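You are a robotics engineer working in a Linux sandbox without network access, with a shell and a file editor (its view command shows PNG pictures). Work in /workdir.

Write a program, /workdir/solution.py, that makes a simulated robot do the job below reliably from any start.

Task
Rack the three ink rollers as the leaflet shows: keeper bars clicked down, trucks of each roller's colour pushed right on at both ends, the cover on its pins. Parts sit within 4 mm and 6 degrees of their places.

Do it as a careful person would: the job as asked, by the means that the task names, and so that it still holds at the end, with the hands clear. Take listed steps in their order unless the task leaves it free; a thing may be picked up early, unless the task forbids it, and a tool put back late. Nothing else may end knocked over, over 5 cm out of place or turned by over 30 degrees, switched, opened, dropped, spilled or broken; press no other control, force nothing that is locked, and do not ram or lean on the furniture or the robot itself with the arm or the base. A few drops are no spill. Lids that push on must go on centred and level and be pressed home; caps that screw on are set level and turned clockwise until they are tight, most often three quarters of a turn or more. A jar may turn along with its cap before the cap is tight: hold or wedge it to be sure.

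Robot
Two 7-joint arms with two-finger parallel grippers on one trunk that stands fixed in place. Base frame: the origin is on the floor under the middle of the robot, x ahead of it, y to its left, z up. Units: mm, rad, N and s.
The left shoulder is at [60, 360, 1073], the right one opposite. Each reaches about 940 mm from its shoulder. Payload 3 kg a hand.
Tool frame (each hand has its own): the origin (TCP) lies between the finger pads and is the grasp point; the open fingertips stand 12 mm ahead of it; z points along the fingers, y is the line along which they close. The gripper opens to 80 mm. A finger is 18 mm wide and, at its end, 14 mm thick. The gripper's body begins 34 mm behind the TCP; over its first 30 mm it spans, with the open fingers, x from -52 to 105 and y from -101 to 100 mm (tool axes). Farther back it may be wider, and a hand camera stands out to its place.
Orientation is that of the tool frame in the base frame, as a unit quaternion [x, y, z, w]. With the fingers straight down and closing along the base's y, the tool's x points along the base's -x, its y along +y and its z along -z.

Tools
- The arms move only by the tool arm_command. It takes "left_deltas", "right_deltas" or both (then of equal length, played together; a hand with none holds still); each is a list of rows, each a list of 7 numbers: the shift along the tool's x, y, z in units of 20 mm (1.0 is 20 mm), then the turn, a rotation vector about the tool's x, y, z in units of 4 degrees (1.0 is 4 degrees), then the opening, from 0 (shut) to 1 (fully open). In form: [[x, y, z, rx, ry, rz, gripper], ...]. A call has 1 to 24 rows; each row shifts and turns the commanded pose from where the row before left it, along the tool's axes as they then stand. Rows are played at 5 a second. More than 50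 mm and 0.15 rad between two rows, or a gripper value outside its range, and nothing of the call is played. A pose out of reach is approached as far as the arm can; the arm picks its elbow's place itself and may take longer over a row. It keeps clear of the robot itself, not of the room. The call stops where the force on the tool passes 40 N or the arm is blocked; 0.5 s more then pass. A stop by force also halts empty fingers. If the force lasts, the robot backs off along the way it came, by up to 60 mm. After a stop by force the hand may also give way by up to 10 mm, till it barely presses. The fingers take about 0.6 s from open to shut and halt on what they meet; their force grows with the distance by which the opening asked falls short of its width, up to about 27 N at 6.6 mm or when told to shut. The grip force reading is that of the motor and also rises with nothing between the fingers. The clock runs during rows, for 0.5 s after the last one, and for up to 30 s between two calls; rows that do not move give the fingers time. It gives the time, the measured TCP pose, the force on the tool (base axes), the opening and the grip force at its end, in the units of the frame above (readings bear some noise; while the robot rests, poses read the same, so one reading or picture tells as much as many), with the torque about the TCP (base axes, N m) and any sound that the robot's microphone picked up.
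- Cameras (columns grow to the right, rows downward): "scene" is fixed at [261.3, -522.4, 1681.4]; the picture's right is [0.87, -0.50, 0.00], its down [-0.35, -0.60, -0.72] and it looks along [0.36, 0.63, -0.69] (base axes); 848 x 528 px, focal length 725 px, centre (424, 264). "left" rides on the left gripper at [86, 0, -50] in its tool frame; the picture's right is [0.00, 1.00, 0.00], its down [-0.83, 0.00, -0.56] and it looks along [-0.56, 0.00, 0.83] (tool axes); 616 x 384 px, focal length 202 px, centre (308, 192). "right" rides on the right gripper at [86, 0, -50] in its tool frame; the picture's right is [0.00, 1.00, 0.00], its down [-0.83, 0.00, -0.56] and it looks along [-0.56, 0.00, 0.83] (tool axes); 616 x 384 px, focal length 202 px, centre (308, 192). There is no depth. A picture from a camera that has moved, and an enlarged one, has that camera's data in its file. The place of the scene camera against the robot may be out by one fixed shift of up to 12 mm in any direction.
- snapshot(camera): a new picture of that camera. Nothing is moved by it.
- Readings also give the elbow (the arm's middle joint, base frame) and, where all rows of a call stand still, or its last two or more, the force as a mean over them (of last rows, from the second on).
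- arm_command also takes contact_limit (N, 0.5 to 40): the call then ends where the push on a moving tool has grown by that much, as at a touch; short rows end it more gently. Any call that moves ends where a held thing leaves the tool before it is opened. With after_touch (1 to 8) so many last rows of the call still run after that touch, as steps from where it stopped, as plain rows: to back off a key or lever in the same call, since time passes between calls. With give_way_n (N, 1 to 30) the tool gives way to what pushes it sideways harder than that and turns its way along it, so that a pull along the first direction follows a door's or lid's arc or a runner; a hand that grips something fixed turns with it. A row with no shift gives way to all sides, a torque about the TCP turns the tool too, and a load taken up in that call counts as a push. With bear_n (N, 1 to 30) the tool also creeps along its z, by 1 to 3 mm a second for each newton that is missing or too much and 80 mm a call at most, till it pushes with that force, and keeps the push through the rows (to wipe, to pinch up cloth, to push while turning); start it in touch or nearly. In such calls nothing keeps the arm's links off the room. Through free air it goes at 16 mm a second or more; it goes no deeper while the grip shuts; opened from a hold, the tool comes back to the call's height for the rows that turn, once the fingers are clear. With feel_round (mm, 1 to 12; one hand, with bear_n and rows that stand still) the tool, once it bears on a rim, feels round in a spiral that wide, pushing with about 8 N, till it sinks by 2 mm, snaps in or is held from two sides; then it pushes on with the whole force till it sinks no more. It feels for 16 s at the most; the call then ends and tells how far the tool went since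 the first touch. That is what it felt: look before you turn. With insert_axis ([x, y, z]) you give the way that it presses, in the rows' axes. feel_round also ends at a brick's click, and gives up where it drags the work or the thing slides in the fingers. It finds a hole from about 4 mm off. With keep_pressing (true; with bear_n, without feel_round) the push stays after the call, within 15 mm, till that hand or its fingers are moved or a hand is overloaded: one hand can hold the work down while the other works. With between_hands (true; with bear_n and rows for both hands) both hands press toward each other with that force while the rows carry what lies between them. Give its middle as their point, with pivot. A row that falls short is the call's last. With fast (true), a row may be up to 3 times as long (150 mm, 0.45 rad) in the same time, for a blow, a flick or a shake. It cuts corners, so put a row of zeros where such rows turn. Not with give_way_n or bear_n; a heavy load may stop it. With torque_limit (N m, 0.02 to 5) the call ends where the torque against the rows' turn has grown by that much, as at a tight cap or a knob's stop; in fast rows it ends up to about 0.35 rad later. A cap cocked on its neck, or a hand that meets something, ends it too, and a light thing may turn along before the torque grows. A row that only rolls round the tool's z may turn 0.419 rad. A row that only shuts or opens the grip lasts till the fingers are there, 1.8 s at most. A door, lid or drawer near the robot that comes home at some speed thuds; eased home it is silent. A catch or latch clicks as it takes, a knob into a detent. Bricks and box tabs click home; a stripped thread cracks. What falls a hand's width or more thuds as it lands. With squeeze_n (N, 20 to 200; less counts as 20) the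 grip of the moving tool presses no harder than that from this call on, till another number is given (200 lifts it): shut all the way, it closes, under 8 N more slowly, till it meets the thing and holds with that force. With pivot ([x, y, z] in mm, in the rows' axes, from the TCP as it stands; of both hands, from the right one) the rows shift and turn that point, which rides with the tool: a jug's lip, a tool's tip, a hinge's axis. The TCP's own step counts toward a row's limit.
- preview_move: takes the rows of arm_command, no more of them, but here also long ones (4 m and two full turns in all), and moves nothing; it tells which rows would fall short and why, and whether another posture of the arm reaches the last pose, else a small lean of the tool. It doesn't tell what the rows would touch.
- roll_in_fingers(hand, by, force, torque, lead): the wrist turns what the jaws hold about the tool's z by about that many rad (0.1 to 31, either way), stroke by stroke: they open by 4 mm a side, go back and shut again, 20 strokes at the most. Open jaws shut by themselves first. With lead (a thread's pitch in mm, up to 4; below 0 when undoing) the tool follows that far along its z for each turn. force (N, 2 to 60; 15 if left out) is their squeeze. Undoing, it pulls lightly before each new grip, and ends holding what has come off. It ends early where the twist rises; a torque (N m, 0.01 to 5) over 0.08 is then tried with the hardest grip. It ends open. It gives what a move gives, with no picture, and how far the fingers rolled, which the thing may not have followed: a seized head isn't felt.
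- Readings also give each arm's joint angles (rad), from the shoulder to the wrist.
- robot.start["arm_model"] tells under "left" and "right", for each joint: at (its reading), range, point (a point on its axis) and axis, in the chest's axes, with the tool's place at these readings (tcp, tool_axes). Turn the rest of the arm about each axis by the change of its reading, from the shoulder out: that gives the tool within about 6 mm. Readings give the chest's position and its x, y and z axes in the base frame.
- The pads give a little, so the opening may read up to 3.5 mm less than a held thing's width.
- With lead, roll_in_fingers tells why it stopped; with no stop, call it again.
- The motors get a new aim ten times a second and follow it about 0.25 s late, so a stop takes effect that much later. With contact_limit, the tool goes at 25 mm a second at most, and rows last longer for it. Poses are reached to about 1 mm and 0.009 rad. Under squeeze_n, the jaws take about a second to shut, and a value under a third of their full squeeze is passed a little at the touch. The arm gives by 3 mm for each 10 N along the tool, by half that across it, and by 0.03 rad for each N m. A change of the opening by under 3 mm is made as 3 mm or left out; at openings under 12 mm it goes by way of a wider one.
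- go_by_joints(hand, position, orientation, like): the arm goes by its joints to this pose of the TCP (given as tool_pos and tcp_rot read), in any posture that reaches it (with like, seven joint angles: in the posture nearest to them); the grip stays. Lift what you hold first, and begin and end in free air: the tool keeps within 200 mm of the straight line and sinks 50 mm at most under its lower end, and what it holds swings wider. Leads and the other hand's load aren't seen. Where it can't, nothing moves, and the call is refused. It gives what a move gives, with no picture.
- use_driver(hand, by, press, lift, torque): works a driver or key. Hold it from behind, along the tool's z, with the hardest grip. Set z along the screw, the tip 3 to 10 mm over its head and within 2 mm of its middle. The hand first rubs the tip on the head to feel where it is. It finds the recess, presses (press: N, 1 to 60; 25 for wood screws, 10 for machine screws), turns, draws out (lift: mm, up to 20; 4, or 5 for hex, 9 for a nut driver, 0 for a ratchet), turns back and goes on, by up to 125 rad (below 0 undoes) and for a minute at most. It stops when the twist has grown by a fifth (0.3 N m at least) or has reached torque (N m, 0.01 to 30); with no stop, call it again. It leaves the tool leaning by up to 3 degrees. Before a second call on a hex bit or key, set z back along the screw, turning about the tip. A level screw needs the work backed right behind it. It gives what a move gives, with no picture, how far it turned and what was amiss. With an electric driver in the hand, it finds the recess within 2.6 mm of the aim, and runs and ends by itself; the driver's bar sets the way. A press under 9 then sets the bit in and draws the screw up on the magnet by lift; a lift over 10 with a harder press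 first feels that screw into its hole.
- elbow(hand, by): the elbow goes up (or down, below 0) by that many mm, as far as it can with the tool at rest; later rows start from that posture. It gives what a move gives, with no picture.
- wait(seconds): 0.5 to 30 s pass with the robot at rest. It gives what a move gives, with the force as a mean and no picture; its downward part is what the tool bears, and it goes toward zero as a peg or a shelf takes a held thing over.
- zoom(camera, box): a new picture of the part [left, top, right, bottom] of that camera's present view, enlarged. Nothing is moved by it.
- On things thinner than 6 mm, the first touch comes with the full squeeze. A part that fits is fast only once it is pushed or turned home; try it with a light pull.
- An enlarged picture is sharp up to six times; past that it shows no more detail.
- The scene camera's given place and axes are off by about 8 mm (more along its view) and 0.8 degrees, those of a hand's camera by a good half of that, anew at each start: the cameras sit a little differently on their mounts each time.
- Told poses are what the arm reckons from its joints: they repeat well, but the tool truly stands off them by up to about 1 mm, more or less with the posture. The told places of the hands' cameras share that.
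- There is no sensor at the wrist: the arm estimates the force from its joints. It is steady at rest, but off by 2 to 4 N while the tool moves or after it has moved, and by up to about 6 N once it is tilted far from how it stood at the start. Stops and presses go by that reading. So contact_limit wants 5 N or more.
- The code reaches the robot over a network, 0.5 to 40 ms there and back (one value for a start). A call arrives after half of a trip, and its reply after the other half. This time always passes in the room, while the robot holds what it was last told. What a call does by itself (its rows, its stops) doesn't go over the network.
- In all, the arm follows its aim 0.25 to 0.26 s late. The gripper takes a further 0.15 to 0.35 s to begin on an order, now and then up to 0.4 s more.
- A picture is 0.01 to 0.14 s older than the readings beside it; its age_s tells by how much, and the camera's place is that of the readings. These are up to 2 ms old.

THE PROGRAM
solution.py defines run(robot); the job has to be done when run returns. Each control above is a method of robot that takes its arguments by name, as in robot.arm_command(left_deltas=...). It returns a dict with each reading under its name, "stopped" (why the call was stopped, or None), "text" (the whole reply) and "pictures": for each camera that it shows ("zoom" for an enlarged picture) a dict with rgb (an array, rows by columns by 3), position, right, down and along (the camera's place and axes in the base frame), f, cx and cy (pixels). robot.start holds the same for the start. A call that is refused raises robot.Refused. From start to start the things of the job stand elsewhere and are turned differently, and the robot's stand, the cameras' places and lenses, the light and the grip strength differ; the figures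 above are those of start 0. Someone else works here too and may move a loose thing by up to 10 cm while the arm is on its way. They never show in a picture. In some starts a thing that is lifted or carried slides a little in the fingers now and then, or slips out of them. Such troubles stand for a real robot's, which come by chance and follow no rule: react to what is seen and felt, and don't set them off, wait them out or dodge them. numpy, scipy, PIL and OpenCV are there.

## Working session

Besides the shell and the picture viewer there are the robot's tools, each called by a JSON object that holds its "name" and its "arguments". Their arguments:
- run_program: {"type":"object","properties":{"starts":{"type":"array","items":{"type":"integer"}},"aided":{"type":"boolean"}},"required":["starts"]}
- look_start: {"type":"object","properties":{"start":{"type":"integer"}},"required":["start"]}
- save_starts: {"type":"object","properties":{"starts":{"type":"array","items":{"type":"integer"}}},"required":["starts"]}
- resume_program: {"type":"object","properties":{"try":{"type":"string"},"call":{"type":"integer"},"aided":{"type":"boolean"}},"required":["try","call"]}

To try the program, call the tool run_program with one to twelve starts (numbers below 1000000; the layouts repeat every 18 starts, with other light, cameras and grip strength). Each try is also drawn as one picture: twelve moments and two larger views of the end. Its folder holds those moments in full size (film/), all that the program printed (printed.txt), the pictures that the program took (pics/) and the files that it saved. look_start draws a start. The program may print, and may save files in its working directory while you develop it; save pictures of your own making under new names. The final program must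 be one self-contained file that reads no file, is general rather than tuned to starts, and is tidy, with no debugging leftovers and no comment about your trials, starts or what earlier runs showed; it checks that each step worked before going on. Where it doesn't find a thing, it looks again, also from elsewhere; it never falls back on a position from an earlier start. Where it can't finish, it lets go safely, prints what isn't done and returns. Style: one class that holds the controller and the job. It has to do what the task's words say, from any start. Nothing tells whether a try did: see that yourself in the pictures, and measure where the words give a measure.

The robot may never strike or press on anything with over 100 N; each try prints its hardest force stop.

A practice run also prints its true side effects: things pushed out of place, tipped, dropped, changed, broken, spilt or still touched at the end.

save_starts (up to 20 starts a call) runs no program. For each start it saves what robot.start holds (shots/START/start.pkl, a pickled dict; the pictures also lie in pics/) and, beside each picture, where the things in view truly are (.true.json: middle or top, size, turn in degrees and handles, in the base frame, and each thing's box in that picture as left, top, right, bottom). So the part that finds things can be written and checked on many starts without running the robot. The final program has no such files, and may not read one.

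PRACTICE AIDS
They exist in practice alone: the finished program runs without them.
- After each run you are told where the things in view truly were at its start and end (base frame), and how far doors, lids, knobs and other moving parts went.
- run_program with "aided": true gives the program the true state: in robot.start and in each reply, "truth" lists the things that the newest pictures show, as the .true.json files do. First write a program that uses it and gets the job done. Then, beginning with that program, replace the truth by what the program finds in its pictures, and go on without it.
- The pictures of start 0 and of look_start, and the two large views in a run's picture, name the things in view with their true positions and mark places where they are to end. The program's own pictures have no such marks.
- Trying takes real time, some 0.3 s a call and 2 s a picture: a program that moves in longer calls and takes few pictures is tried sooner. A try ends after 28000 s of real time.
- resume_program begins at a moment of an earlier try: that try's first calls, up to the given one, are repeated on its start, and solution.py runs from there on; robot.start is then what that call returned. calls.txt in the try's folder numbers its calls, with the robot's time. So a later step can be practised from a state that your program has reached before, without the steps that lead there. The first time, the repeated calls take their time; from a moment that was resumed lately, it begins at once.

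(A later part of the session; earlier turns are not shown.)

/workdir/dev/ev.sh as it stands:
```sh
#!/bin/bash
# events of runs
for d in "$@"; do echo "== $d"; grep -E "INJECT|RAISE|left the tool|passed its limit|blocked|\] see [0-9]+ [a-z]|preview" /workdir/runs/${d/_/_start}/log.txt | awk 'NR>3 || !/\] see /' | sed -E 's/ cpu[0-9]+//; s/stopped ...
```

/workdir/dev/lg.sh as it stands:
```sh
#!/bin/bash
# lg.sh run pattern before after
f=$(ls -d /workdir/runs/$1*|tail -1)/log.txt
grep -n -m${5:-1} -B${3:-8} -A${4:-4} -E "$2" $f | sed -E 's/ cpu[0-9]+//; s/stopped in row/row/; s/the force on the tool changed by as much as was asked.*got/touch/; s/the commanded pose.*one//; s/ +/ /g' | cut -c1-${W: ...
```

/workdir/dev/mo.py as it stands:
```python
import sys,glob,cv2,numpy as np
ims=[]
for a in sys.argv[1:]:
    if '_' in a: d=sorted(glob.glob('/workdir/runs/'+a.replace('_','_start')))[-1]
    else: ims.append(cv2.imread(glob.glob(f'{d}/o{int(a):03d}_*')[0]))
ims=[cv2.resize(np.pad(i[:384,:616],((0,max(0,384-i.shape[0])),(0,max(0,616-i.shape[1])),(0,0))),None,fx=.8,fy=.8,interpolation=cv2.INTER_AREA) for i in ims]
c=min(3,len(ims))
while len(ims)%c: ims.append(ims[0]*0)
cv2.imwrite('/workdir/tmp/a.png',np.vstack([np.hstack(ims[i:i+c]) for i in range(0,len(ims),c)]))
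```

{"name": "run_program", "arguments": {"starts": [90,91,92,93,94,95,96,97,98,99,100,101], "aided": true}}

```text
start 90: the program ran to its end; ended at 744 s after 475 calls; force stops 1, the hardest at 40 N; side effects: none; picture: runs/024_start90/film.png
truly, at the start (base frame, mm): black ink roller middle [697.0, 484.0, 773.0], turned 0.0 degrees; black roller truck middle [771.0, -15.0, 766.0], turned -90.0 degrees; black roller truck middle [824.0, -65.0, 766.0], turned -90.0 degrees; red ink roller middle [697.0, 424.0, 773.0], turned 0.0 degrees; red roller truck middle [771.0, -65.0, 766.0], turned -90.0 degrees; red roller truck middle [824.0, -115.0, 766.0], turned -90.0 degrees; blue ink roller middle [697.0, 544.0, 773.0], turned 0.0 degrees; blue roller truck middle [771.0, -115.0, 766.0], turned -90.0 degrees; blue roller truck middle [833.0, 62.0, 766.0], turned 25.0 degrees; dust cover middle [642.0, -70.0, 774.0], turned -90.0 degrees; keeper bar middle [782.0, 210.0, 762.0], turned 0.0 degrees; keeper bar middle [821.0, 246.0, 759.0], turned 71.0 degrees
truly, at the end (base frame, mm): black ink roller middle [597.0, 210.0, 808.0], turned -90.0 degrees; black roller truck middle [597.0, 307.0, 807.0], turned -90.0 degrees; black roller truck middle [598.0, 112.0, 807.0], turned -90.0 degrees; red ink roller middle [654.0, 212.0, 808.0], turned -90.0 degrees; red roller truck middle [654.0, 308.0, 807.0], turned -90.0 degrees; red roller truck middle [654.0, 113.0, 807.0], turned -90.0 degrees; blue ink roller middle [709.0, 210.0, 808.0], turned -90.0 degrees; blue roller truck middle [710.0, 113.0, 807.0], turned -90.0 degrees; blue roller truck middle [708.0, 308.0, 807.0], turned -90.0 degrees; dust cover middle [654.0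, 211.0, 844.0], turned -90.0 degrees; keeper bar middle [653.0, 294.0, 829.0], turned 90.0 degrees; keeper bar middle [654.0, 127.0, 829.0], turned -90.0 degrees; roller rack middle [653.0, 210.0, 789.0], turned -90.0 degrees
The rollers are racked and covered. (0 setbacks)
time 744 cpu 121 (0 setbacks)

start 91: the program ran to its end; ended at 729 s after 491 calls; force stops 1, the hardest at 40 N; side effects: none; picture: runs/024_start91/film.png
truly, at the start (base frame, mm): black ink roller middle [647.0, 484.0, 773.0], turned 0.0 degrees; black roller truck middle [726.0, 33.0, 766.0], turned 26.0 degrees; black roller truck middle [774.0, -65.0, 766.0], turned -90.0 degrees; red ink roller middle [647.0, 424.0, 773.0], turned 0.0 degrees; red roller truck middle [721.0, -65.0, 766.0], turned -90.0 degrees; red roller truck middle [774.0, -115.0, 766.0], turned -90.0 degrees; blue ink roller middle [647.0, 544.0, 773.0], turned 0.0 degrees; blue roller truck middle [721.0, -115.0, 766.0], turned -90.0 degrees; blue roller truck middle [775.0, 30.0, 766.0], turned 31.0 degrees; dust cover middle [592.0, -70.0, 774.0], turned -90.0 degrees; keeper bar middle [732.0, 210.0, 762.0], turned 0.0 degrees; keeper bar middle [777.0, 210.0, 762.0], turned 0.0 degrees; roller rack middle [602.0, 210.0, 789.0], turned -90.0 degrees; roller board middle [647.0, 210.0, 757.0], turned -90.0 degrees
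truly, at the end (base frame, mm): black ink roller middle [546.0, 211.0, 808.0], turned -90.0 degrees; black roller truck middle [546.0, 112.0, 807.0], turned 90.0 degrees; black roller truck middle [546.0, 308.0, 807.0], turned 90.0 degrees; red ink roller middle [602.0, 211.0, 808.0], turned -90.0 degrees; red roller truck middle [603.0, 307.0, 807.0], turned -90.0 degrees; red roller truck middle [602.0, 112.0, 807.0], turned -90.0 degrees; blue ink roller middle [658.0, 211.0, 808.0], turned -90.0 degrees; blue roller truck middle [659.0, 112.0, 807.0], turned -90.0 degrees; blue roller truck middle [658.0, 307.0, 807.0], turned -90.0 degrees; dust cover middle [602.0, 210.0, 844.0], turned -90.0 degrees; keeper bar middle [602.0, 293.0, 829.0], turned 90.0 degrees; keeper bar middle [602.0, 126.0, 829.0], turned -90.0 degrees; roller rack middle [602.0, 210.0, 789.0], turned -90.0 degrees
The rollers are racked and covered. (0 setbacks)
time 729 cpu 49 (0 setbacks)

start 92: the program ran to its end; ended at 648 s after 420 calls; force stops 0; side effects: none; picture: runs/024_start92/film.png
truly, at the start (base frame, mm): black ink roller middle [697.0, 484.0, 773.0], turned 0.0 degrees; black roller truck middle [771.0, -15.0, 766.0], turned -90.0 degrees; black roller truck middle [824.0, -65.0, 766.0], turned -90.0 degrees; red ink roller middle [697.0, 424.0, 773.0], turned 0.0 degrees; red roller truck middle [771.0, -65.0, 766.0], turned -90.0 degrees; red roller truck middle [824.0, -115.0, 766.0], turned -90.0 degrees; blue ink roller middle [697.0, 544.0, 773.0], turned 0.0 degrees; blue roller truck middle [771.0, -115.0, 766.0], turned -90.0 degrees; blue roller truck middle [799.0, 87.0, 766.0], turned 175.0 degrees; dust cover middle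 [642.0, -70.0, 774.0], turned -90.0 degrees; keeper bar middle [782.0, 210.0, 762.0], turned 0.0 degrees; keeper bar middle [827.0, 210.0, 762.0], turned 0.0 degrees; roller rack middle [652.0, 210.0, 789.0], turned -90.0 degrees
truly, at the end (base frame, mm): black ink roller middle [599.0, 211.0, 808.0], turned -90.0 degrees; black roller truck middle [598.0, 307.0, 807.0], turned -90.0 degrees; black roller truck middle [599.0, 112.0, 807.0], turned -90.0 degrees; red ink roller middle [654.0, 212.0, 808.0], turned -90.0 degrees; red roller truck middle [654.0, 308.0, 807.0], turned -89.0 degrees; red roller truck middle [655.0, 113.0, 807.0], turned -90.0 degrees; blue ink roller middle [710.0, 212.0, 808.0], turned -90.0 degrees; blue roller truck middle [710.0, 113.0, 807.0], turned -90.0 degrees; blue roller truck middle [710.0, 308.0, 807.0], turned 90.0 degrees; dust cover middle [654.0, 210.0, 844.0], turned -89.0 degrees; keeper bar middle [654.0, 294.0, 829.0], turned 90.0 degrees; keeper bar middle [654.0, 127.0, 829.0], turned -90.0 degrees; roller rack middle [654.0, 210.0, 789.0], turned -90.0 degrees
The rollers are racked and covered. (0 setbacks)
time 648 cpu 97 (0 setbacks)

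start 93: the program ran to its end; ended at 848 s after 511 calls; force stops 0; side effects: none; picture: runs/024_start93/film.png
truly, at the start (base frame, mm): black ink roller middle [647.0, 434.0, 773.0], turned 0.0 degrees; black roller truck middle [685.0, 54.0, 766.0], turned -167.0 degrees; black roller truck middle [776.0, -115.0, 766.0], turned -90.0 degrees; red ink roller middle [647.0, 374.0, 773.0], turned 0.0 degrees; red roller truck middle [721.0, -115.0, 766.0], turned -90.0 degrees; red roller truck middle [776.0, -165.0, 766.0], turned -90.0 degrees; blue ink roller middle [647.0, 494.0, 773.0], turned 0.0 degrees; blue roller truck middle [723.0, -165.0, 766.0], turned -90.0 degrees; blue roller truck middle [773.0, 17.0, 766.0], turned 88.0 degrees; dust cover middle [592.0, -120.0, 774.0], turned -90.0 degrees; keeper bar middle [738.0, 194.0, 759.0], turned 177.0 degrees; keeper bar middle [777.0, 160.0, 762.0], turned 0.0 degrees; roller rack middle [602.0, 160.0, 789.0], turned -90.0 degrees
truly, at the end (base frame, mm): black ink roller middle [546.0, 161.0, 808.0], turned -90.0 degrees; black roller truck middle [546.0, 257.0, 807.0], turned -90.0 degrees; black roller truck middle [546.0, 62.0, 807.0], turned -90.0 degrees; red ink roller middle [602.0, 161.0, 808.0], turned -90.0 degrees; red roller truck middle [602.0, 257.0, 807.0], turned -90.0 degrees; red roller truck middle [602.0, 62.0, 807.0], turned -90.0 degrees; blue ink roller middle [658.0, 161.0, 808.0], turned -90.0 degrees; blue roller truck middle [658.0, 257.0, 807.0], turned 90.0 degrees; blue roller truck middle [658.0, 62.0, 807.0], turned 90.0 degrees; dust cover middle [602.0, 159.0, 844.0], turned -90.0 degrees; keeper bar middle [602.0, 76.0, 829.0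], turned -90.0 degrees; keeper bar middle [602.0, 243.0, 829.0], turned -90.0 degrees; roller rack middle [602.0, 160.0, 789.0], turned -90.0 degrees
The rollers are racked and covered. (1 setbacks)
time 848 cpu 122 (1 setbacks)

start 94: the program ran to its end; ended at 817 s after 498 calls; force stops 0; side effects: none; picture: runs/024_start94/film.png
truly, at the start (base frame, mm): black ink roller middle [647.0, 484.0, 773.0], turned 0.0 degrees; black roller truck middle [692.0, 61.0, 766.0], turned 58.0 degrees; black roller truck middle [774.0, -65.0, 766.0], turned -90.0 degrees; red ink roller middle [647.0, 424.0, 773.0], turned 0.0 degrees; red roller truck middle [721.0, -65.0, 766.0], turned -90.0 degrees; red roller truck middle [774.0, -115.0, 766.0], turned -90.0 degrees; blue ink roller middle [647.0, 544.0, 773.0], turned 0.0 degrees; blue roller truck middle [721.0, -115.0, 766.0], turned -90.0 degrees; blue roller truck middle [761.0, 86.0, 766.0], turned 162.0 degrees; dust cover middle [592.0, -70.0, 774.0], turned -90.0 degrees; keeper bar middle [732.0, 210.0, 762.0], turned 0.0 degrees; keeper bar middle [790.0, 266.0, 759.0], turned 71.0 degrees; roller rack middle [602.0, 210.0, 789.0], turned -90.0 degrees
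truly, at the end (base frame, mm): black ink roller middle [546.0, 211.0, 808.0], turned -90.0 degrees; black roller truck middle [547.0, 308.0, 807.0], turned -90.0 degrees; black roller truck middle [546.0, 113.0, 807.0], turned -90.0 degrees; red ink roller middle [602.0, 212.0, 808.0], turned -90.0 degrees; red roller truck middle [602.0, 308.0, 807.0], turned -90.0 degrees; red roller truck middle [603.0, 113.0, 807.0], turned -90.0 degrees; blue ink roller middle [658.0, 210.0, 808.0], turned -90.0 degrees; blue roller truck middle [658.0, 308.0, 807.0], turned -90.0 degrees; blue roller truck middle [658.0, 113.0, 807.0], turned 90.0 degrees; dust cover middle [602.0, 211.0, 844.0], turned -90.0 degrees; keeper bar middle [602.0, 294.0, 829.0], turned 90.0 degrees; keeper bar middle [602.0, 127.0, 829.0], turned -90.0 degrees; roller rack middle [602.0, 210.0, 789.0], turned -90.0 degrees
The rollers are racked and covered. (0 setbacks)
time 817 cpu 113 (0 setbacks)

start 95: the program ran to its end; ended at 721 s after 466 calls; force stops 0; side effects: none; picture: runs/024_start95/film.png
truly, at the start (base frame, mm): black ink roller middle [647.0, 434.0, 773.0], turned 0.0 degrees; black roller truck middle [701.0, 37.0, 766.0], turned 163.0 degrees; black roller truck middle [774.0, -115.0, 766.0], turned -90.0 degrees; red ink roller middle [647.0, 374.0, 773.0], turned 0.0 degrees; red roller truck middle [721.0, -115.0, 766.0], turned -90.0 degrees; red roller truck middle [774.0, -165.0, 766.0], turned -90.0 degrees; blue ink roller middle [647.0, 494.0, 773.0], turned 0.0 degrees; blue roller truck middle [721.0, -165.0, 766.0], turned -90.0 degrees; blue roller truck middle [766.0, -9.0, 766.0], turned -64.0 degrees; dust cover middle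 [592.0, -120.0, 774.0], turned -90.0 degrees; keeper bar middle [732.0, 160.0, 762.0], turned 0.0 degrees; keeper bar middle [777.0, 160.0, 762.0], turned 0.0 degrees; roller rack middle [602.0, 160.0, 789.0], turned -90.0 degrees; roller board middle [647.0, 160.0, 757.0], turned -90.0 degrees; roller leaflet middle [922.0, 184.0, 873.0], turned -89.0 degrees
truly, at the end (base frame, mm): black ink roller middle [546.0, 161.0, 808.0], turned -90.0 degrees; black roller truck middle [546.0, 258.0, 807.0], turned -90.0 degrees; black roller truck middle [546.0, 63.0, 807.0], turned -90.0 degrees; red ink roller middle [602.0, 160.0, 808.0], turned -90.0 degrees; red roller truck middle [602.0, 258.0, 807.0], turned -90.0 degrees; red roller truck middle [603.0, 63.0, 807.0], turned -90.0 degrees; blue ink roller middle [658.0, 162.0, 808.0], turned -90.0 degrees; blue roller truck middle [659.0, 63.0, 807.0], turned -90.0 degrees; blue roller truck middle [658.0, 258.0, 807.0], turned -90.0 degrees; dust cover middle [602.0, 160.0, 844.0], turned -90.0 degrees; keeper bar middle [602.0, 244.0, 829.0], turned 90.0 degrees; keeper bar middle [603.0, 77.0, 829.0], turned -90.0 degrees; roller rack middle [602.0, 160.0, 789.0], turned -90.0 degrees
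The rollers are racked and covered. (1 setbacks)
time 721 cpu 90 (1 setbacks)

start 96: the program ran to its end; ended at 765 s after 476 calls; force stops 0; side effects: none; picture: runs/024_start96/film.png
truly, at the start (base frame, mm): black ink roller middle [647.0, 434.0, 773.0], turned 0.0 degrees; black roller truck middle [753.0, -3.0, 766.0], turned 174.0 degrees; black roller truck middle [775.0, -128.0, 767.0], turned -149.0 degrees; red ink roller middle [647.0, 374.0, 773.0], turned 0.0 degrees; red roller truck middle [722.0, -101.0, 766.0], turned 20.0 degrees; red roller truck middle [776.0, -165.0, 766.0], turned -90.0 degrees; blue ink roller middle [647.0, 494.0, 773.0], turned 0.0 degrees; blue roller truck middle [723.0, -165.0, 766.0], turned -90.0 degrees; blue roller truck middle [787.0, -12.0, 766.0], turned 30.0 degrees; dust cover middle [592.0, -120.0, 774.0], turned -90.0 degrees; keeper bar middle [732.0, 160.0, 762.0], turned 0.0 degrees; keeper bar middle [777.0, 160.0, 762.0], turned 0.0 degrees; roller rack middle [602.0, 160.0, 789.0], turned -90.0 degrees; roller board middle [647.0, 160.0, 757.0], turned -90.0 degrees; roller leaflet middle [926.0, 83.0, 873.0], turned -91.0 degrees
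truly, at the end (base frame, mm): black ink roller middle [546.0, 161.0, 808.0], turned -90.0 degrees; black roller truck middle [546.0, 257.0, 807.0], turned 90.0 degrees; black roller truck middle [546.0, 62.0, 807.0], turned -90.0 degrees; red ink roller middle [602.0, 161.0, 808.0], turned -90.0 degrees; red roller truck middle [602.0, 257.0, 807.0], turned -90.0 degrees; red roller truck middle [602.0, 62.0, 807.0], turned -90.0 degrees; blue ink roller middle [658.0, 161.0, 808.0], turned -90.0 degrees; blue roller truck middle [658.0, 62.0, 807.0], turned -90.0 degrees; blue roller truck middle [658.0, 258.0, 807.0], turned 90.0 degrees; dust cover middle [601.0, 161.0, 844.0], turned -90.0 degrees; keeper bar middle [602.0, 243.0, 829.0], turned 90.0 degrees; keeper bar middle [602.0, 76.0, 829.0], turned -90.0 degrees; roller rack middle [602.0, 160.0, 789.0], turned -90.0 degrees
The rollers are racked and covered. (1 setbacks)
time 765 cpu 115 (1 setbacks)

start 97: the program ran to its end; ended at 868 s after 484 calls; force stops 1, the hardest at 40 N; side effects: none; picture: runs/024_start97/film.png
truly, at the start (base frame, mm): black ink roller middle [697.0, 484.0, 773.0], turned 0.0 degrees; black roller truck middle [799.0, 4.0, 767.0], turned 124.0 degrees; black roller truck middle [825.0, -65.0, 766.0], turned -90.0 degrees; red ink roller middle [697.0, 424.0, 773.0], turned 0.0 degrees; red roller truck middle [747.0, -62.0, 766.0], turned -171.0 degrees; red roller truck middle [825.0, -115.0, 766.0], turned -90.0 degrees; blue ink roller middle [697.0, 544.0, 773.0], turned 0.0 degrees; blue roller truck middle [772.0, -115.0, 766.0], turned -90.0 degrees; blue roller truck middle [834.0, 66.0, 766.0], turned 97.0 degrees;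 dust cover middle [642.0, -70.0, 774.0], turned -90.0 degrees; keeper bar middle [782.0, 210.0, 762.0], turned 0.0 degrees; keeper bar middle [830.0, 291.0, 759.0], turned 89.0 degrees
truly, at the end (base frame, mm): black ink roller middle [598.0, 211.0, 808.0], turned -90.0 degrees; black roller truck middle [802.0, 10.0, 767.0], turned 125.0 degrees; black roller truck middle [598.0, 307.0, 807.0], turned -90.0 degrees; red ink roller middle [654.0, 209.0, 808.0], turned -89.0 degrees; red roller truck middle [653.0, 308.0, 807.0], turned 90.0 degrees; red roller truck middle [829.0, -114.0, 766.0], turned -90.0 degrees; blue ink roller middle [711.0, 212.0, 808.0], turned -90.0 degrees; blue roller truck middle [779.0, -80.0, 762.0], turned -180.0 degrees; blue roller truck middle [710.0, 308.0, 807.0], turned -90.0 degrees; dust cover middle [646.0, -70.0, 774.0], turned -90.0 degrees; keeper bar middle [654.0, 294.0, 829.0], turned 90.0 degrees; keeper bar middle [655.0, 127.0, 829.0], turned -90.0 degrees; roller rack middle [654.0, 210.0, 789.0], turned -90.0 degrees
Not done: the right black truck, the right red truck, the right blue truck, the cover. (15 setbacks)
time 868 cpu 105 (15 setbacks)

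start 98: the program ran to its end; ended at 820 s after 499 calls; force stops 0; side effects: none; picture: runs/024_start98/film.png
truly, at the start (base frame, mm): black ink roller middle [647.0, 434.0, 773.0], turned 0.0 degrees; black roller truck middle [705.0, 6.0, 766.0], turned 114.0 degrees; black roller truck middle [774.0, -115.0, 766.0], turned -90.0 degrees; red ink roller middle [647.0, 374.0, 773.0], turned 0.0 degrees; red roller truck middle [721.0, -115.0, 766.0], turned -90.0 degrees; red roller truck middle [774.0, -165.0, 766.0], turned -90.0 degrees; blue ink roller middle [647.0, 494.0, 773.0], turned 0.0 degrees; blue roller truck middle [721.0, -165.0, 766.0], turned -90.0 degrees; blue roller truck middle [758.0, 20.0, 766.0], turned 73.0 degrees; dust cover middle [592.0, -120.0, 774.0], turned -90.0 degrees; keeper bar middle [732.0, 160.0, 762.0], turned 0.0 degrees; keeper bar middle [777.0, 160.0, 762.0], turned 0.0 degrees; roller rack middle [602.0, 160.0, 789.0], turned -90.0 degrees; roller board middle [647.0, 160.0, 757.0], turned -90.0 degrees
truly, at the end (base frame, mm): black ink roller middle [546.0, 160.0, 808.0], turned -90.0 degrees; black roller truck middle [546.0, 62.0, 807.0], turned 90.0 degrees; black roller truck middle [546.0, 257.0, 807.0], turned 90.0 degrees; red ink roller middle [602.0, 161.0, 808.0], turned -90.0 degrees; red roller truck middle [602.0, 257.0, 807.0], turned -90.0 degrees; red roller truck middle [602.0, 62.0, 807.0], turned -90.0 degrees; blue ink roller middle [658.0, 160.0, 808.0], turned -90.0 degrees; blue roller truck middle [658.0, 257.0, 807.0], turned 90.0 degrees; blue roller truck middle [658.0, 62.0, 807.0], turned -90.0 degrees; dust cover middle [602.0, 160.0, 844.0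], turned -90.0 degrees; keeper bar middle [602.0, 76.0, 829.0], turned -90.0 degrees; keeper bar middle [602.0, 243.0, 829.0], turned -90.0 degrees; roller rack middle [602.0, 160.0, 789.0], turned -90.0 degrees
The rollers are racked and covered. (1 setbacks)
time 820 cpu 97 (1 setbacks)

start 99: the program ran to its end; ended at 641 s after 412 calls; force stops 0; side effects: none; picture: runs/024_start99/film.png
truly, at the start (base frame, mm): black ink roller middle [647.0, 434.0, 773.0], turned 0.0 degrees; black roller truck middle [733.0, 10.0, 766.0], turned -16.0 degrees; black roller truck middle [774.0, -115.0, 766.0], turned -90.0 degrees; red ink roller middle [647.0, 374.0, 773.0], turned 0.0 degrees; red roller truck middle [721.0, -115.0, 766.0], turned -90.0 degrees; red roller truck middle [774.0, -165.0, 766.0], turned -90.0 degrees; blue ink roller middle [647.0, 494.0, 773.0], turned 0.0 degrees; blue roller truck middle [721.0, -165.0, 766.0], turned -90.0 degrees; blue roller truck middle [773.0, -31.0, 766.0], turned -27.0 degrees; dust cover middle [592.0, -120.0, 774.0], turned -90.0 degrees; keeper bar middle [732.0, 160.0, 762.0], turned 0.0 degrees; keeper bar middle [777.0, 160.0, 762.0], turned 0.0 degrees; roller rack middle [602.0, 160.0, 789.0], turned -90.0 degrees; roller board middle [647.0, 160.0, 757.0], turned -90.0 degrees
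truly, at the end (base frame, mm): black ink roller middle [546.0, 161.0, 808.0], turned -90.0 degrees; black roller truck middle [546.0, 258.0, 807.0], turned -90.0 degrees; black roller truck middle [546.0, 62.0, 807.0], turned -90.0 degrees; red ink roller middle [602.0, 159.0, 808.0], turned -90.0 degrees; red roller truck middle [603.0, 258.0, 807.0], turned -89.0 degrees; red roller truck middle [601.0, 63.0, 807.0], turned -90.0 degrees; blue ink roller middle [658.0, 159.0, 808.0], turned -90.0 degrees; blue roller truck middle [658.0, 63.0, 807.0], turned -90.0 degrees; blue roller truck middle [658.0, 258.0, 807.0], turned -90.0 degrees; dust cover middle [602.0, 159.0, 844.0], turned -90.0 degrees; keeper bar middle [602.0, 244.0, 829.0], turned 90.0 degrees; keeper bar middle [602.0, 77.0, 829.0], turned -90.0 degrees; roller rack middle [602.0, 160.0, 789.0], turned -90.0 degrees
The rollers are racked and covered. (0 setbacks)
time 641 cpu 68 (0 setbacks)

start 100: the program ran to its end; ended at 826 s after 504 calls; force stops 0; side effects: none; picture: runs/024_start100/film.png
truly, at the start (base frame, mm): black ink roller middle [647.0, 434.0, 773.0], turned 0.0 degrees; black roller truck middle [747.0, 35.0, 766.0], turned 24.0 degrees; black roller truck middle [776.0, -115.0, 766.0], turned -90.0 degrees; red ink roller middle [647.0, 374.0, 773.0], turned 0.0 degrees; red roller truck middle [723.0, -115.0, 766.0], turned -90.0 degrees; red roller truck middle [774.0, -153.0, 766.0], turned -91.0 degrees; blue ink roller middle [647.0, 494.0, 773.0], turned 0.0 degrees; blue roller truck middle [723.0, -165.0, 766.0], turned -90.0 degrees; blue roller truck middle [776.0, -65.0, 766.0], turned -90.0 degrees; dust cover middle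 [592.0, -120.0, 774.0], turned -90.0 degrees; keeper bar middle [732.0, 160.0, 762.0], turned 0.0 degrees; keeper bar middle [777.0, 160.0, 762.0], turned 0.0 degrees; roller rack middle [602.0, 160.0, 789.0], turned -90.0 degrees; roller board middle [647.0, 160.0, 757.0], turned -90.0 degrees
truly, at the end (base frame, mm): black ink roller middle [548.0, 160.0, 808.0], turned -90.0 degrees; black roller truck middle [548.0, 257.0, 807.0], turned 90.0 degrees; black roller truck middle [549.0, 62.0, 807.0], turned -90.0 degrees; red ink roller middle [604.0, 162.0, 808.0], turned -90.0 degrees; red roller truck middle [604.0, 258.0, 807.0], turned -90.0 degrees; red roller truck middle [604.0, 63.0, 807.0], turned -90.0 degrees; blue ink roller middle [660.0, 162.0, 808.0], turned -90.0 degrees; blue roller truck middle [660.0, 258.0, 807.0], turned 90.0 degrees; blue roller truck middle [660.0, 63.0, 807.0], turned -90.0 degrees; dust cover middle [605.0, 161.0, 844.0], turned -90.0 degrees; keeper bar middle [604.0, 244.0, 829.0], turned 90.0 degrees; keeper bar middle [605.0, 77.0, 829.0], turned -90.0 degrees; roller rack middle [604.0, 160.0, 789.0], turned -90.0 degrees
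The rollers are racked and covered. (5 setbacks)
time 826 cpu 113 (5 setbacks)

start 101: the program ran to its end; ended at 316 s after 174 calls; force stops 0; side effects: none; picture: runs/024_start101/film.png
truly, at the start (base frame, mm): black ink roller middle [647.0, 434.0, 773.0], turned 0.0 degrees; black roller truck middle [729.0, 11.0, 766.0], turned 149.0 degrees; black roller truck middle [774.0, -115.0, 766.0], turned -90.0 degrees; red ink roller middle [647.0, 374.0, 773.0], turned 0.0 degrees; red roller truck middle [722.0, -101.0, 766.0], turned 23.0 degrees; red roller truck middle [776.0, -165.0, 766.0], turned -90.0 degrees; blue ink roller middle [647.0, 494.0, 773.0], turned 0.0 degrees; blue roller truck middle [721.0, -165.0, 766.0], turned -90.0 degrees; blue roller truck middle [769.0, 6.0, 766.0], turned 10.0 degrees; dust cover middle [592.0, -120.0, 774.0], turned -90.0 degrees; keeper bar middle [730.0, 229.0, 759.0], turned 71.0 degrees; keeper bar middle [777.0, 160.0, 762.0], turned 0.0 degrees; roller rack middle [602.0, 160.0, 789.0], turned -90.0 degrees; roller board middle [647.0, 160.0, 757.0], turned -90.0 degrees
truly, at the end (base frame, mm): black ink roller middle [546.0, 161.0, 808.0], turned -90.0 degrees; black roller truck middle [729.0, 11.0, 766.0], turned 149.0 degrees; black roller truck middle [774.0, -115.0, 766.0], turned -90.0 degrees; red ink roller middle [602.0, 160.0, 808.0], turned -90.0 degrees; red roller truck middle [722.0, -101.0, 766.0], turned 23.0 degrees; red roller truck middle [776.0, -165.0, 766.0], turned -90.0 degrees; blue ink roller middle [658.0, 161.0, 808.0], turned -90.0 degrees; blue roller truck middle [721.0, -165.0, 766.0], turned -90.0 degrees; blue roller truck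 middle [769.0, 6.0, 766.0], turned 10.0 degrees; dust cover middle [592.0, -120.0, 774.0], turned -90.0 degrees; keeper bar middle [730.0, 228.0, 759.0], turned -178.0 degrees; keeper bar middle [602.0, 243.0, 829.0], turned -90.0 degrees; roller rack middle [602.0, 160.0, 789.0], turned -90.0 degrees
Not done: the right keeper bar, the left black truck, the left red truck, the left blue truck, the right black truck, the right red truck, the right blue truck, the cover. (13 setbacks)
time 316 cpu 83 (13 setbacks)
```

```bash
cd /workdir; ls runs/024_start90 | grep -v -E '^(o|s)[0-9]'; dev/ev.sh 024_90 024_91 024_93 024_95 024_96 024_97 024_98 024_100 024_101
```

```text
calls.txt
film
film.png
log.txt
pics
printed.txt
solution.py
== 024_90
[562s] ! row 2 (right hand): the force on the tool passed its limit at 40 N
[681s] see 62 black cover [-14 -459 26] err[-4 -184 18. ];
== 024_91
[364s] ! row 2 (left hand): the force on the tool passed its limit at 40 N
== 024_93
[390s] R advance the truck isn't where it was
[408s] see 29 black truck [-209 -137 1] err[0 -0 -0];
== 024_95
[443s] ! row 13 (right hand): the held thing left the tool; the commanded pose is now the measured one thud
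[455s] see 40 black truck [12 -173 12] err[-0 -0 -1];
== 024_96
[211s] ! row 11 (left hand): the held thing left the tool; the commanded pose is now the measured one thud
[216s] see 14 blue roller [40. 221 17] err[0 1 -2];
== 024_97
[202s] ! row 5 (left hand): the held thing left the tool; the commanded pose is now the measured one None
[206s] see 14 blue roller [44 334. 21] err[0 1 -0];
[343s] ! row 5 (right hand): the held thing left the tool; the commanded pose is now the measured one None
[350s] see 28 black truck [173 -277. 14] err[0. 1 0. ];
[508s] ! row 4 (right hand): the held thing left the tool; the commanded pose is now the measured one None
[515s] see 42 blue truck [122 -290 7] err[-1 1 -2];
[559s] see 45 blue truck [-212 -142 2. ] err[-0 0. -0];
[608s] see 50 black truck [147 -201 14] err[-0 2. -0];
[615s] ! row 1 (right hand): the force on the tool passed its limit at 40 N
[616s] ! row 3 (right hand): the held thing left the tool; the commanded pose is now the measured one None
[619s] R advance the truck is caught on something
[625s] see 51 black truck [147 -201 15] err[0 -0 0];
[655s] R advance no way to take the truck held up
[675s] R advance no way to take the truck held up
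[695s] R advance no way to take the truck held up
[716s] R advance no way to take the truck held up
[736s] R advance no way to take the truck held up
[757s] R advance no way to take the truck held up
[777s] R advance no way to take the truck held up
[798s] R advance no way to take the truck held up
[819s] R advance no way to take the truck held up
[839s] R advance no way to take the truck held up
[859s] R advance no way to take the truck held up
== 024_98
[192s] R advance the bar isn't where it was
[202s] see 17 brass bar [150 46 -0] err[-0 1 -0];
== 024_100
[572s] R advance no way to take the truck held up
[593s] R advance no way to take the truck held up
[614s] R advance no way to take the truck held up
[635s] R advance no way to take the truck held up
[656s] R advance no way to take the truck held up
[758s] see 82 black cover [-66 -463 24] err[-54 -189 15];
== 024_101
[96s] ! row 4 (left hand): the held thing left the tool; the commanded pose is now the measured one None
[105s] see 5 brass bar [118 67 6] err[-0 -0 -0];
[254s] R choose there is no clear way to take the bar
[259s] see 22 brass bar [118. 67 6] err[0 0 -0];
[259s] R choose there is no clear way to take the bar
[263s] see 23 brass bar [117 68 6] err[-0 0 -0];
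[263s] R choose there is no clear way to take the bar
[268s] see 24 brass bar [117 67 6] err[-0 0 -0];
[268s] R choose there is no clear way to take the bar
[272s] see 25 brass bar [117 68. 6] err[-0 0 -0];
[272s] R choose there is no clear way to take the bar
[277s] see 26 brass bar [117 67 6] err[-0 0 -0];
[277s] R choose there is no clear way to take the bar
[281s] see 27 brass bar [117 67 6] err[-0 -0 -0];
[281s] R choose there is no clear way to take the bar
[286s] see 28 brass bar [118. 68 6] err[0 0 -0];
[286s] R choose there is no clear way to take the bar
[291s] see 29 brass bar [117 68. 6] err[-0. 0 -0];
[291s] R choose there is no clear way to take the bar
[295s] see 30 brass bar [117 67 6] err[-0 -0 -0];
[295s] R choose there is no clear way to take the bar
[300s] see 31 brass bar [118. 67 6] err[0 -0 -0];
[300s] R choose there is no clear way to take the bar
[304s] see 32 brass bar [118. 67 6] err[0 0. -0];
[304s] R choose there is no clear way to take the bar
[308s] see 33 brass bar [117 73 6] err[-0 5 0. ];
```

```bash
cd /workdir; W=230 dev/lg.sh 024_start97 'see 50 ' 6 32; W=230 dev/lg.sh 024_start100 'no way to take' 16 3; W=230 dev/lg.sh 024_start101 'left the tool' 8 16; python3 dev/mo.py 024_97 50 51 52 024_101 4 5 22
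```

```text
123-[576s] held 46 0.93 [-0.3 0. -0.6 0. 0.4 0.3] err[-0.4 1.7 -0.2]
124-[576s] rack 47 0.68 moved 0.6 err[0. 1.2 0.6]
125-[583s] drive the left blue truck True [-0.3 2.5 -0.7] [1.6, 1.3, 0.1]
126-[588s] rack 48 0.61 moved 0.6 err[-0.2 1. 0.1]
127-[598s] offset 49 0.77 [ 0.4 0.7 -0.3 -0.4 -0. 0.1] err[-0.3 1.5 0.3]
128-[599s] plan black truck right stage cost 34.7 g0 [797.9 4. 770.4] yaw 34 tilt 16 [442.1 80.7 758.1] yaw 90 tilt 0
129:[608s] see 50 black truck [ 147.2 -201.6 14.3] err[-0.1 2. -0.9];
130-[608s] plan black truck right stage cost 32.6 g0 [800.7 9.6 770.4] yaw 37 tilt 17 [442.1 80.7 758.1] yaw 90 tilt 0
131-[615s] ! row 1 (right hand): the force on the tool passed its limit at 40 N (the readings are from after the stop); 
132-[616s] pinched 13.9
133-[616s] ! row 3 (right hand): the held thing left the tool; 
134-[619s] RAISE advance the truck is caught on something
135-[620s] plan black truck right final cost 14.7 g3 [803.5 4. 781.3] yaw 130 tilt 25 [598.3 106.9 812.9] yaw 90 tilt 8
136-[625s] see 51 black truck [ 147.4 -201.8 15.4] err[ 0.2 -0.1 0.2];
137-[625s] plan black truck left stage cost 29.8 g2 [803.9 6.4 772.5] yaw -54 tilt 14 [446.9 80.7 758.1] yaw 0 tilt 0
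138-[646s] see 52
139-[646s] plan black truck left stage cost 33.9 g0 [802. 11.4 770.6] yaw 35 tilt 14 [442.1 80.7 758.1] yaw -90 tilt 0
140-[650s] see 53
141-[650s] plan black truck left stage cost 29.8 g2 [804.4 8.1 771.1] yaw -53 tilt 13 [446.9 80.7 758.1] yaw 0 tilt 0
142-[655s] see 54
143-[655s] plan black truck left stage cost 33.7 g0 [801.9 11.3 770.6] yaw 35 tilt 14 [442.1 80.7 758.1] yaw -90 tilt 0
144-[655s] RAISE advance no way to take the truck held up
145-[657s] plan black truck left stage cost 33.9 g0 [801.9 11.3 770.6] yaw 35 tilt 14 [442.1 80.7 758.1] yaw -90 tilt 0
146-[661s] see 55
147-[661s] plan black truck left stage cost 28.9 g2 [804.7 7.9 771.4] yaw -53 tilt 13 [446.9 80.7 758.1] yaw 0 tilt 0
148-[666s] see 56
149-[666s] plan black truck left stage cost 33.9 g0 [801.9 11.2 770.5] yaw 35 tilt 14 [442.1 80.7 758.1] yaw -90 tilt 0
150-[671s] see 57
151-[671s] plan black truck left stage cost 29.8 g2 [804.8 8.1 771.1] yaw -53 tilt 12 [446.9 80.7 758.1] yaw 0 tilt 0
152-[675s] see 58
153-[675s] plan black truck left stage cost 34.2 g0 [801.8 11.5 770.4] yaw 35 tilt 14 [442.1 80.7 758.1] yaw -90 tilt 0
154-[675s] RAISE advance no way to take the truck held up
155-[677s] plan black truck left stage cost 34.4 g0 [801.8 11.5 770.4] yaw 35 tilt 14 [442.1 80.7 758.1] yaw -90 tilt 0
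156-[682s] see 59
157-[682s] plan black truck left stage cost 30.1 g2 [805. 8.1 771. ] yaw -53 tilt 12 [446.9 80.7 758.1] yaw 0 tilt 0
158-[686s] see 60
159-[686s] plan black truck left stage cost 34.6 g0 [802.2 11.2 770.2] yaw 35 tilt 14 [442.1 80.7 758.1] yaw -90 tilt 0
160-[691s] see 61
161-[691s] plan black truck left stage cost 30.6 g2 [804.4 8.3 770.8] yaw -52 tilt 12 [446.9 80.7 758.1] yaw 0 tilt 0
99-[525s] pinched 26.6
100-[530s] held 46 0.96 [ 0. -0. -0.3 0. 1.2 0.1] err[-0.6 0.1 -0. ]
101-[530s] rack 47 0.79 moved 0.3 err[-1.2 0.3 -0.2]
102-[537s] drive the right red truck True [ 0.1 -2.3 0.4] [0.8, -0.6, -2.3]
103-[542s] rack 48 0.75 moved 0.1 err[-1.2 0.2 -0.2]
104-[545s] ! row 14 (right hand): touch None
105-[552s] offset 49 0.91 [ 0.3 0.2 -0.5 -0.2 0. 0.8] err[-0.4 -0.5 -0.1]
106-[553s] plan blue truck right stage cost 27.3 g0 [773.1 -63.6 770.4] yaw 1 tilt 8 [392.5 29.5 758.2] yaw 90 tilt 0
107-[558s] see 50
108-[558s] plan blue truck right final cost 21.5 g1 [773.6 -68.6 770.6] yaw 92 tilt 16 [657.9 58. 811.9] yaw 90 tilt 0
109-[562s] see 51
110-[562s] plan blue truck right stage cost 26.7 g0 [775.2 -64.5 770.2] yaw 0 tilt 8 [392.5 29.5 758.2] yaw 90 tilt 0
111-[567s] see 52
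112-[567s] plan blue truck right final cost 21.6 g1 [774.2 -68.4 770.4] yaw 92 tilt 16 [657.9 58. 811.9] yaw 90 tilt 0
113-[572s] see 53
114-[572s] plan blue truck right stage cost 26.7 g0 [775.2 -64.6 770. ] yaw 0 tilt 8 [392.5 29.5 758.2] yaw 90 tilt 0
115:[572s] RAISE advance no way to take the truck held up
116-[574s] plan blue truck right stage cost 26.9 g0 [775.2 -64.6 770. ] yaw 0 tilt 8 [392.5 29.5 758.2] yaw 90 tilt 0
117-[579s] see 54
118-[579s] plan blue truck right final cost 20.5 g1 [773.9 -68.4 770.7] yaw 92 tilt 16 [657.9 58. 811.9] yaw 90 tilt 0
5-[35s] cal right [ 1.6 0.4 -8. 0.2 0.1 -0.2] [601.3 160.1 751.8 0. 0. 0.1] err[-0.7 0.1 0.3]
6-[40s] see 1 black cover [ -9.8 -280. 9.5] err[-0.1 0. 1.3]; black truck [ 127.7 -149. 14. ] err[ 0.2 0.2 -0.2]; black truck [ 172.6 -275.8 14.1] err[ 0.3 -0.5 -0.1]; red truck [ 120.3 -261.2 14. ] err[-0. 0. -0.2]; red truck [ 1
7-[64s] see 2 brass bar [117.9 68.4 6.9] err[-0.4 0. -0.2]; brass bar [176.1 -0.2 -0.3] err[0.3 0.1 0. ];
8-[72s] see 3 black roller [ 46.3 273.8 20.6] err[ 0.2 -0.1 -0.6]; red roller [ 46.1 214. 21. ] err[ 0.1 0.1 -0.2]; blue roller [ 46.2 333.7 20.8] err[ 0. -0.1 -0.4];
9-[72s] plan brass bar left stage cost 89.8 g42 [725.8 210.9 767.8] yaw -88 tilt 0 [385.8 498. 755.8] yaw 90 tilt 0
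10-[82s] see 4
11-[82s] plan brass bar left stage cost 87.3 g42 [725.8 210.5 767.7] yaw -88 tilt 0 [385.8 498. 755.8] yaw 90 tilt 0
12-[94s] pinched 11.6
13:[96s] ! row 4 (left hand): the held thing left the tool; 
14-[97s] lose brass bar [719.2 227.1 866. ]
15-[97s] RAISE travel the bar slipped out of the fingers
16-[105s] see 5 brass bar [118.1 67.3 6.9] err[-0.2 -0.2 -0.2];
17-[105s] plan black roller left final cost 1.1 g0 [647.2 433.9 772.4] yaw 0 tilt 0 [545.3 160. 807.8] yaw -90 tilt 0
18-[111s] see 6
19-[111s] plan black roller left final cost 0.3 g0 [647.2 434.2 772.4] yaw 0 tilt 0 [545.3 160. 807.8] yaw -90 tilt 0
20-[118s] pinched 27.2
21-[125s] held 7 0.70 [-0.4 0.2 -0.4 0. -1. -0.2] err[ 0.3 -0.6 0.6]
22-[125s] rack 8 0.71 moved 0.6 err[-0.2 -0.3 0.3]
23-[134s] drive the black roller True [-0.1 0.5 0.3] [-2.7, 1.2, 4.9]
24-[138s] offset 9 0.72 [-0.5 -0.3 -0.9 -0.2 -0. 0. ] err[-0.7 -1.5 -1. ]
25-[140s] plan red roller left final cost 4.5 g0 [647.1 374.1 772.8] yaw -0 tilt 0 [601.8 159.8 807.8] yaw -90 tilt 8
26-[144s] see 10
27-[144s] plan red roller left final cost 2.2 g0 [646.8 374.2 772.5] yaw 0 tilt 0 [601.8 159.8 807.8] yaw -90 tilt 8
28-[156s] pinched 27.4
29-[163s] held 11 0.63 [-0.2 -0. -0.6 0. -0.8 -0.1] err[-0.1 0.4 0.8]
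```

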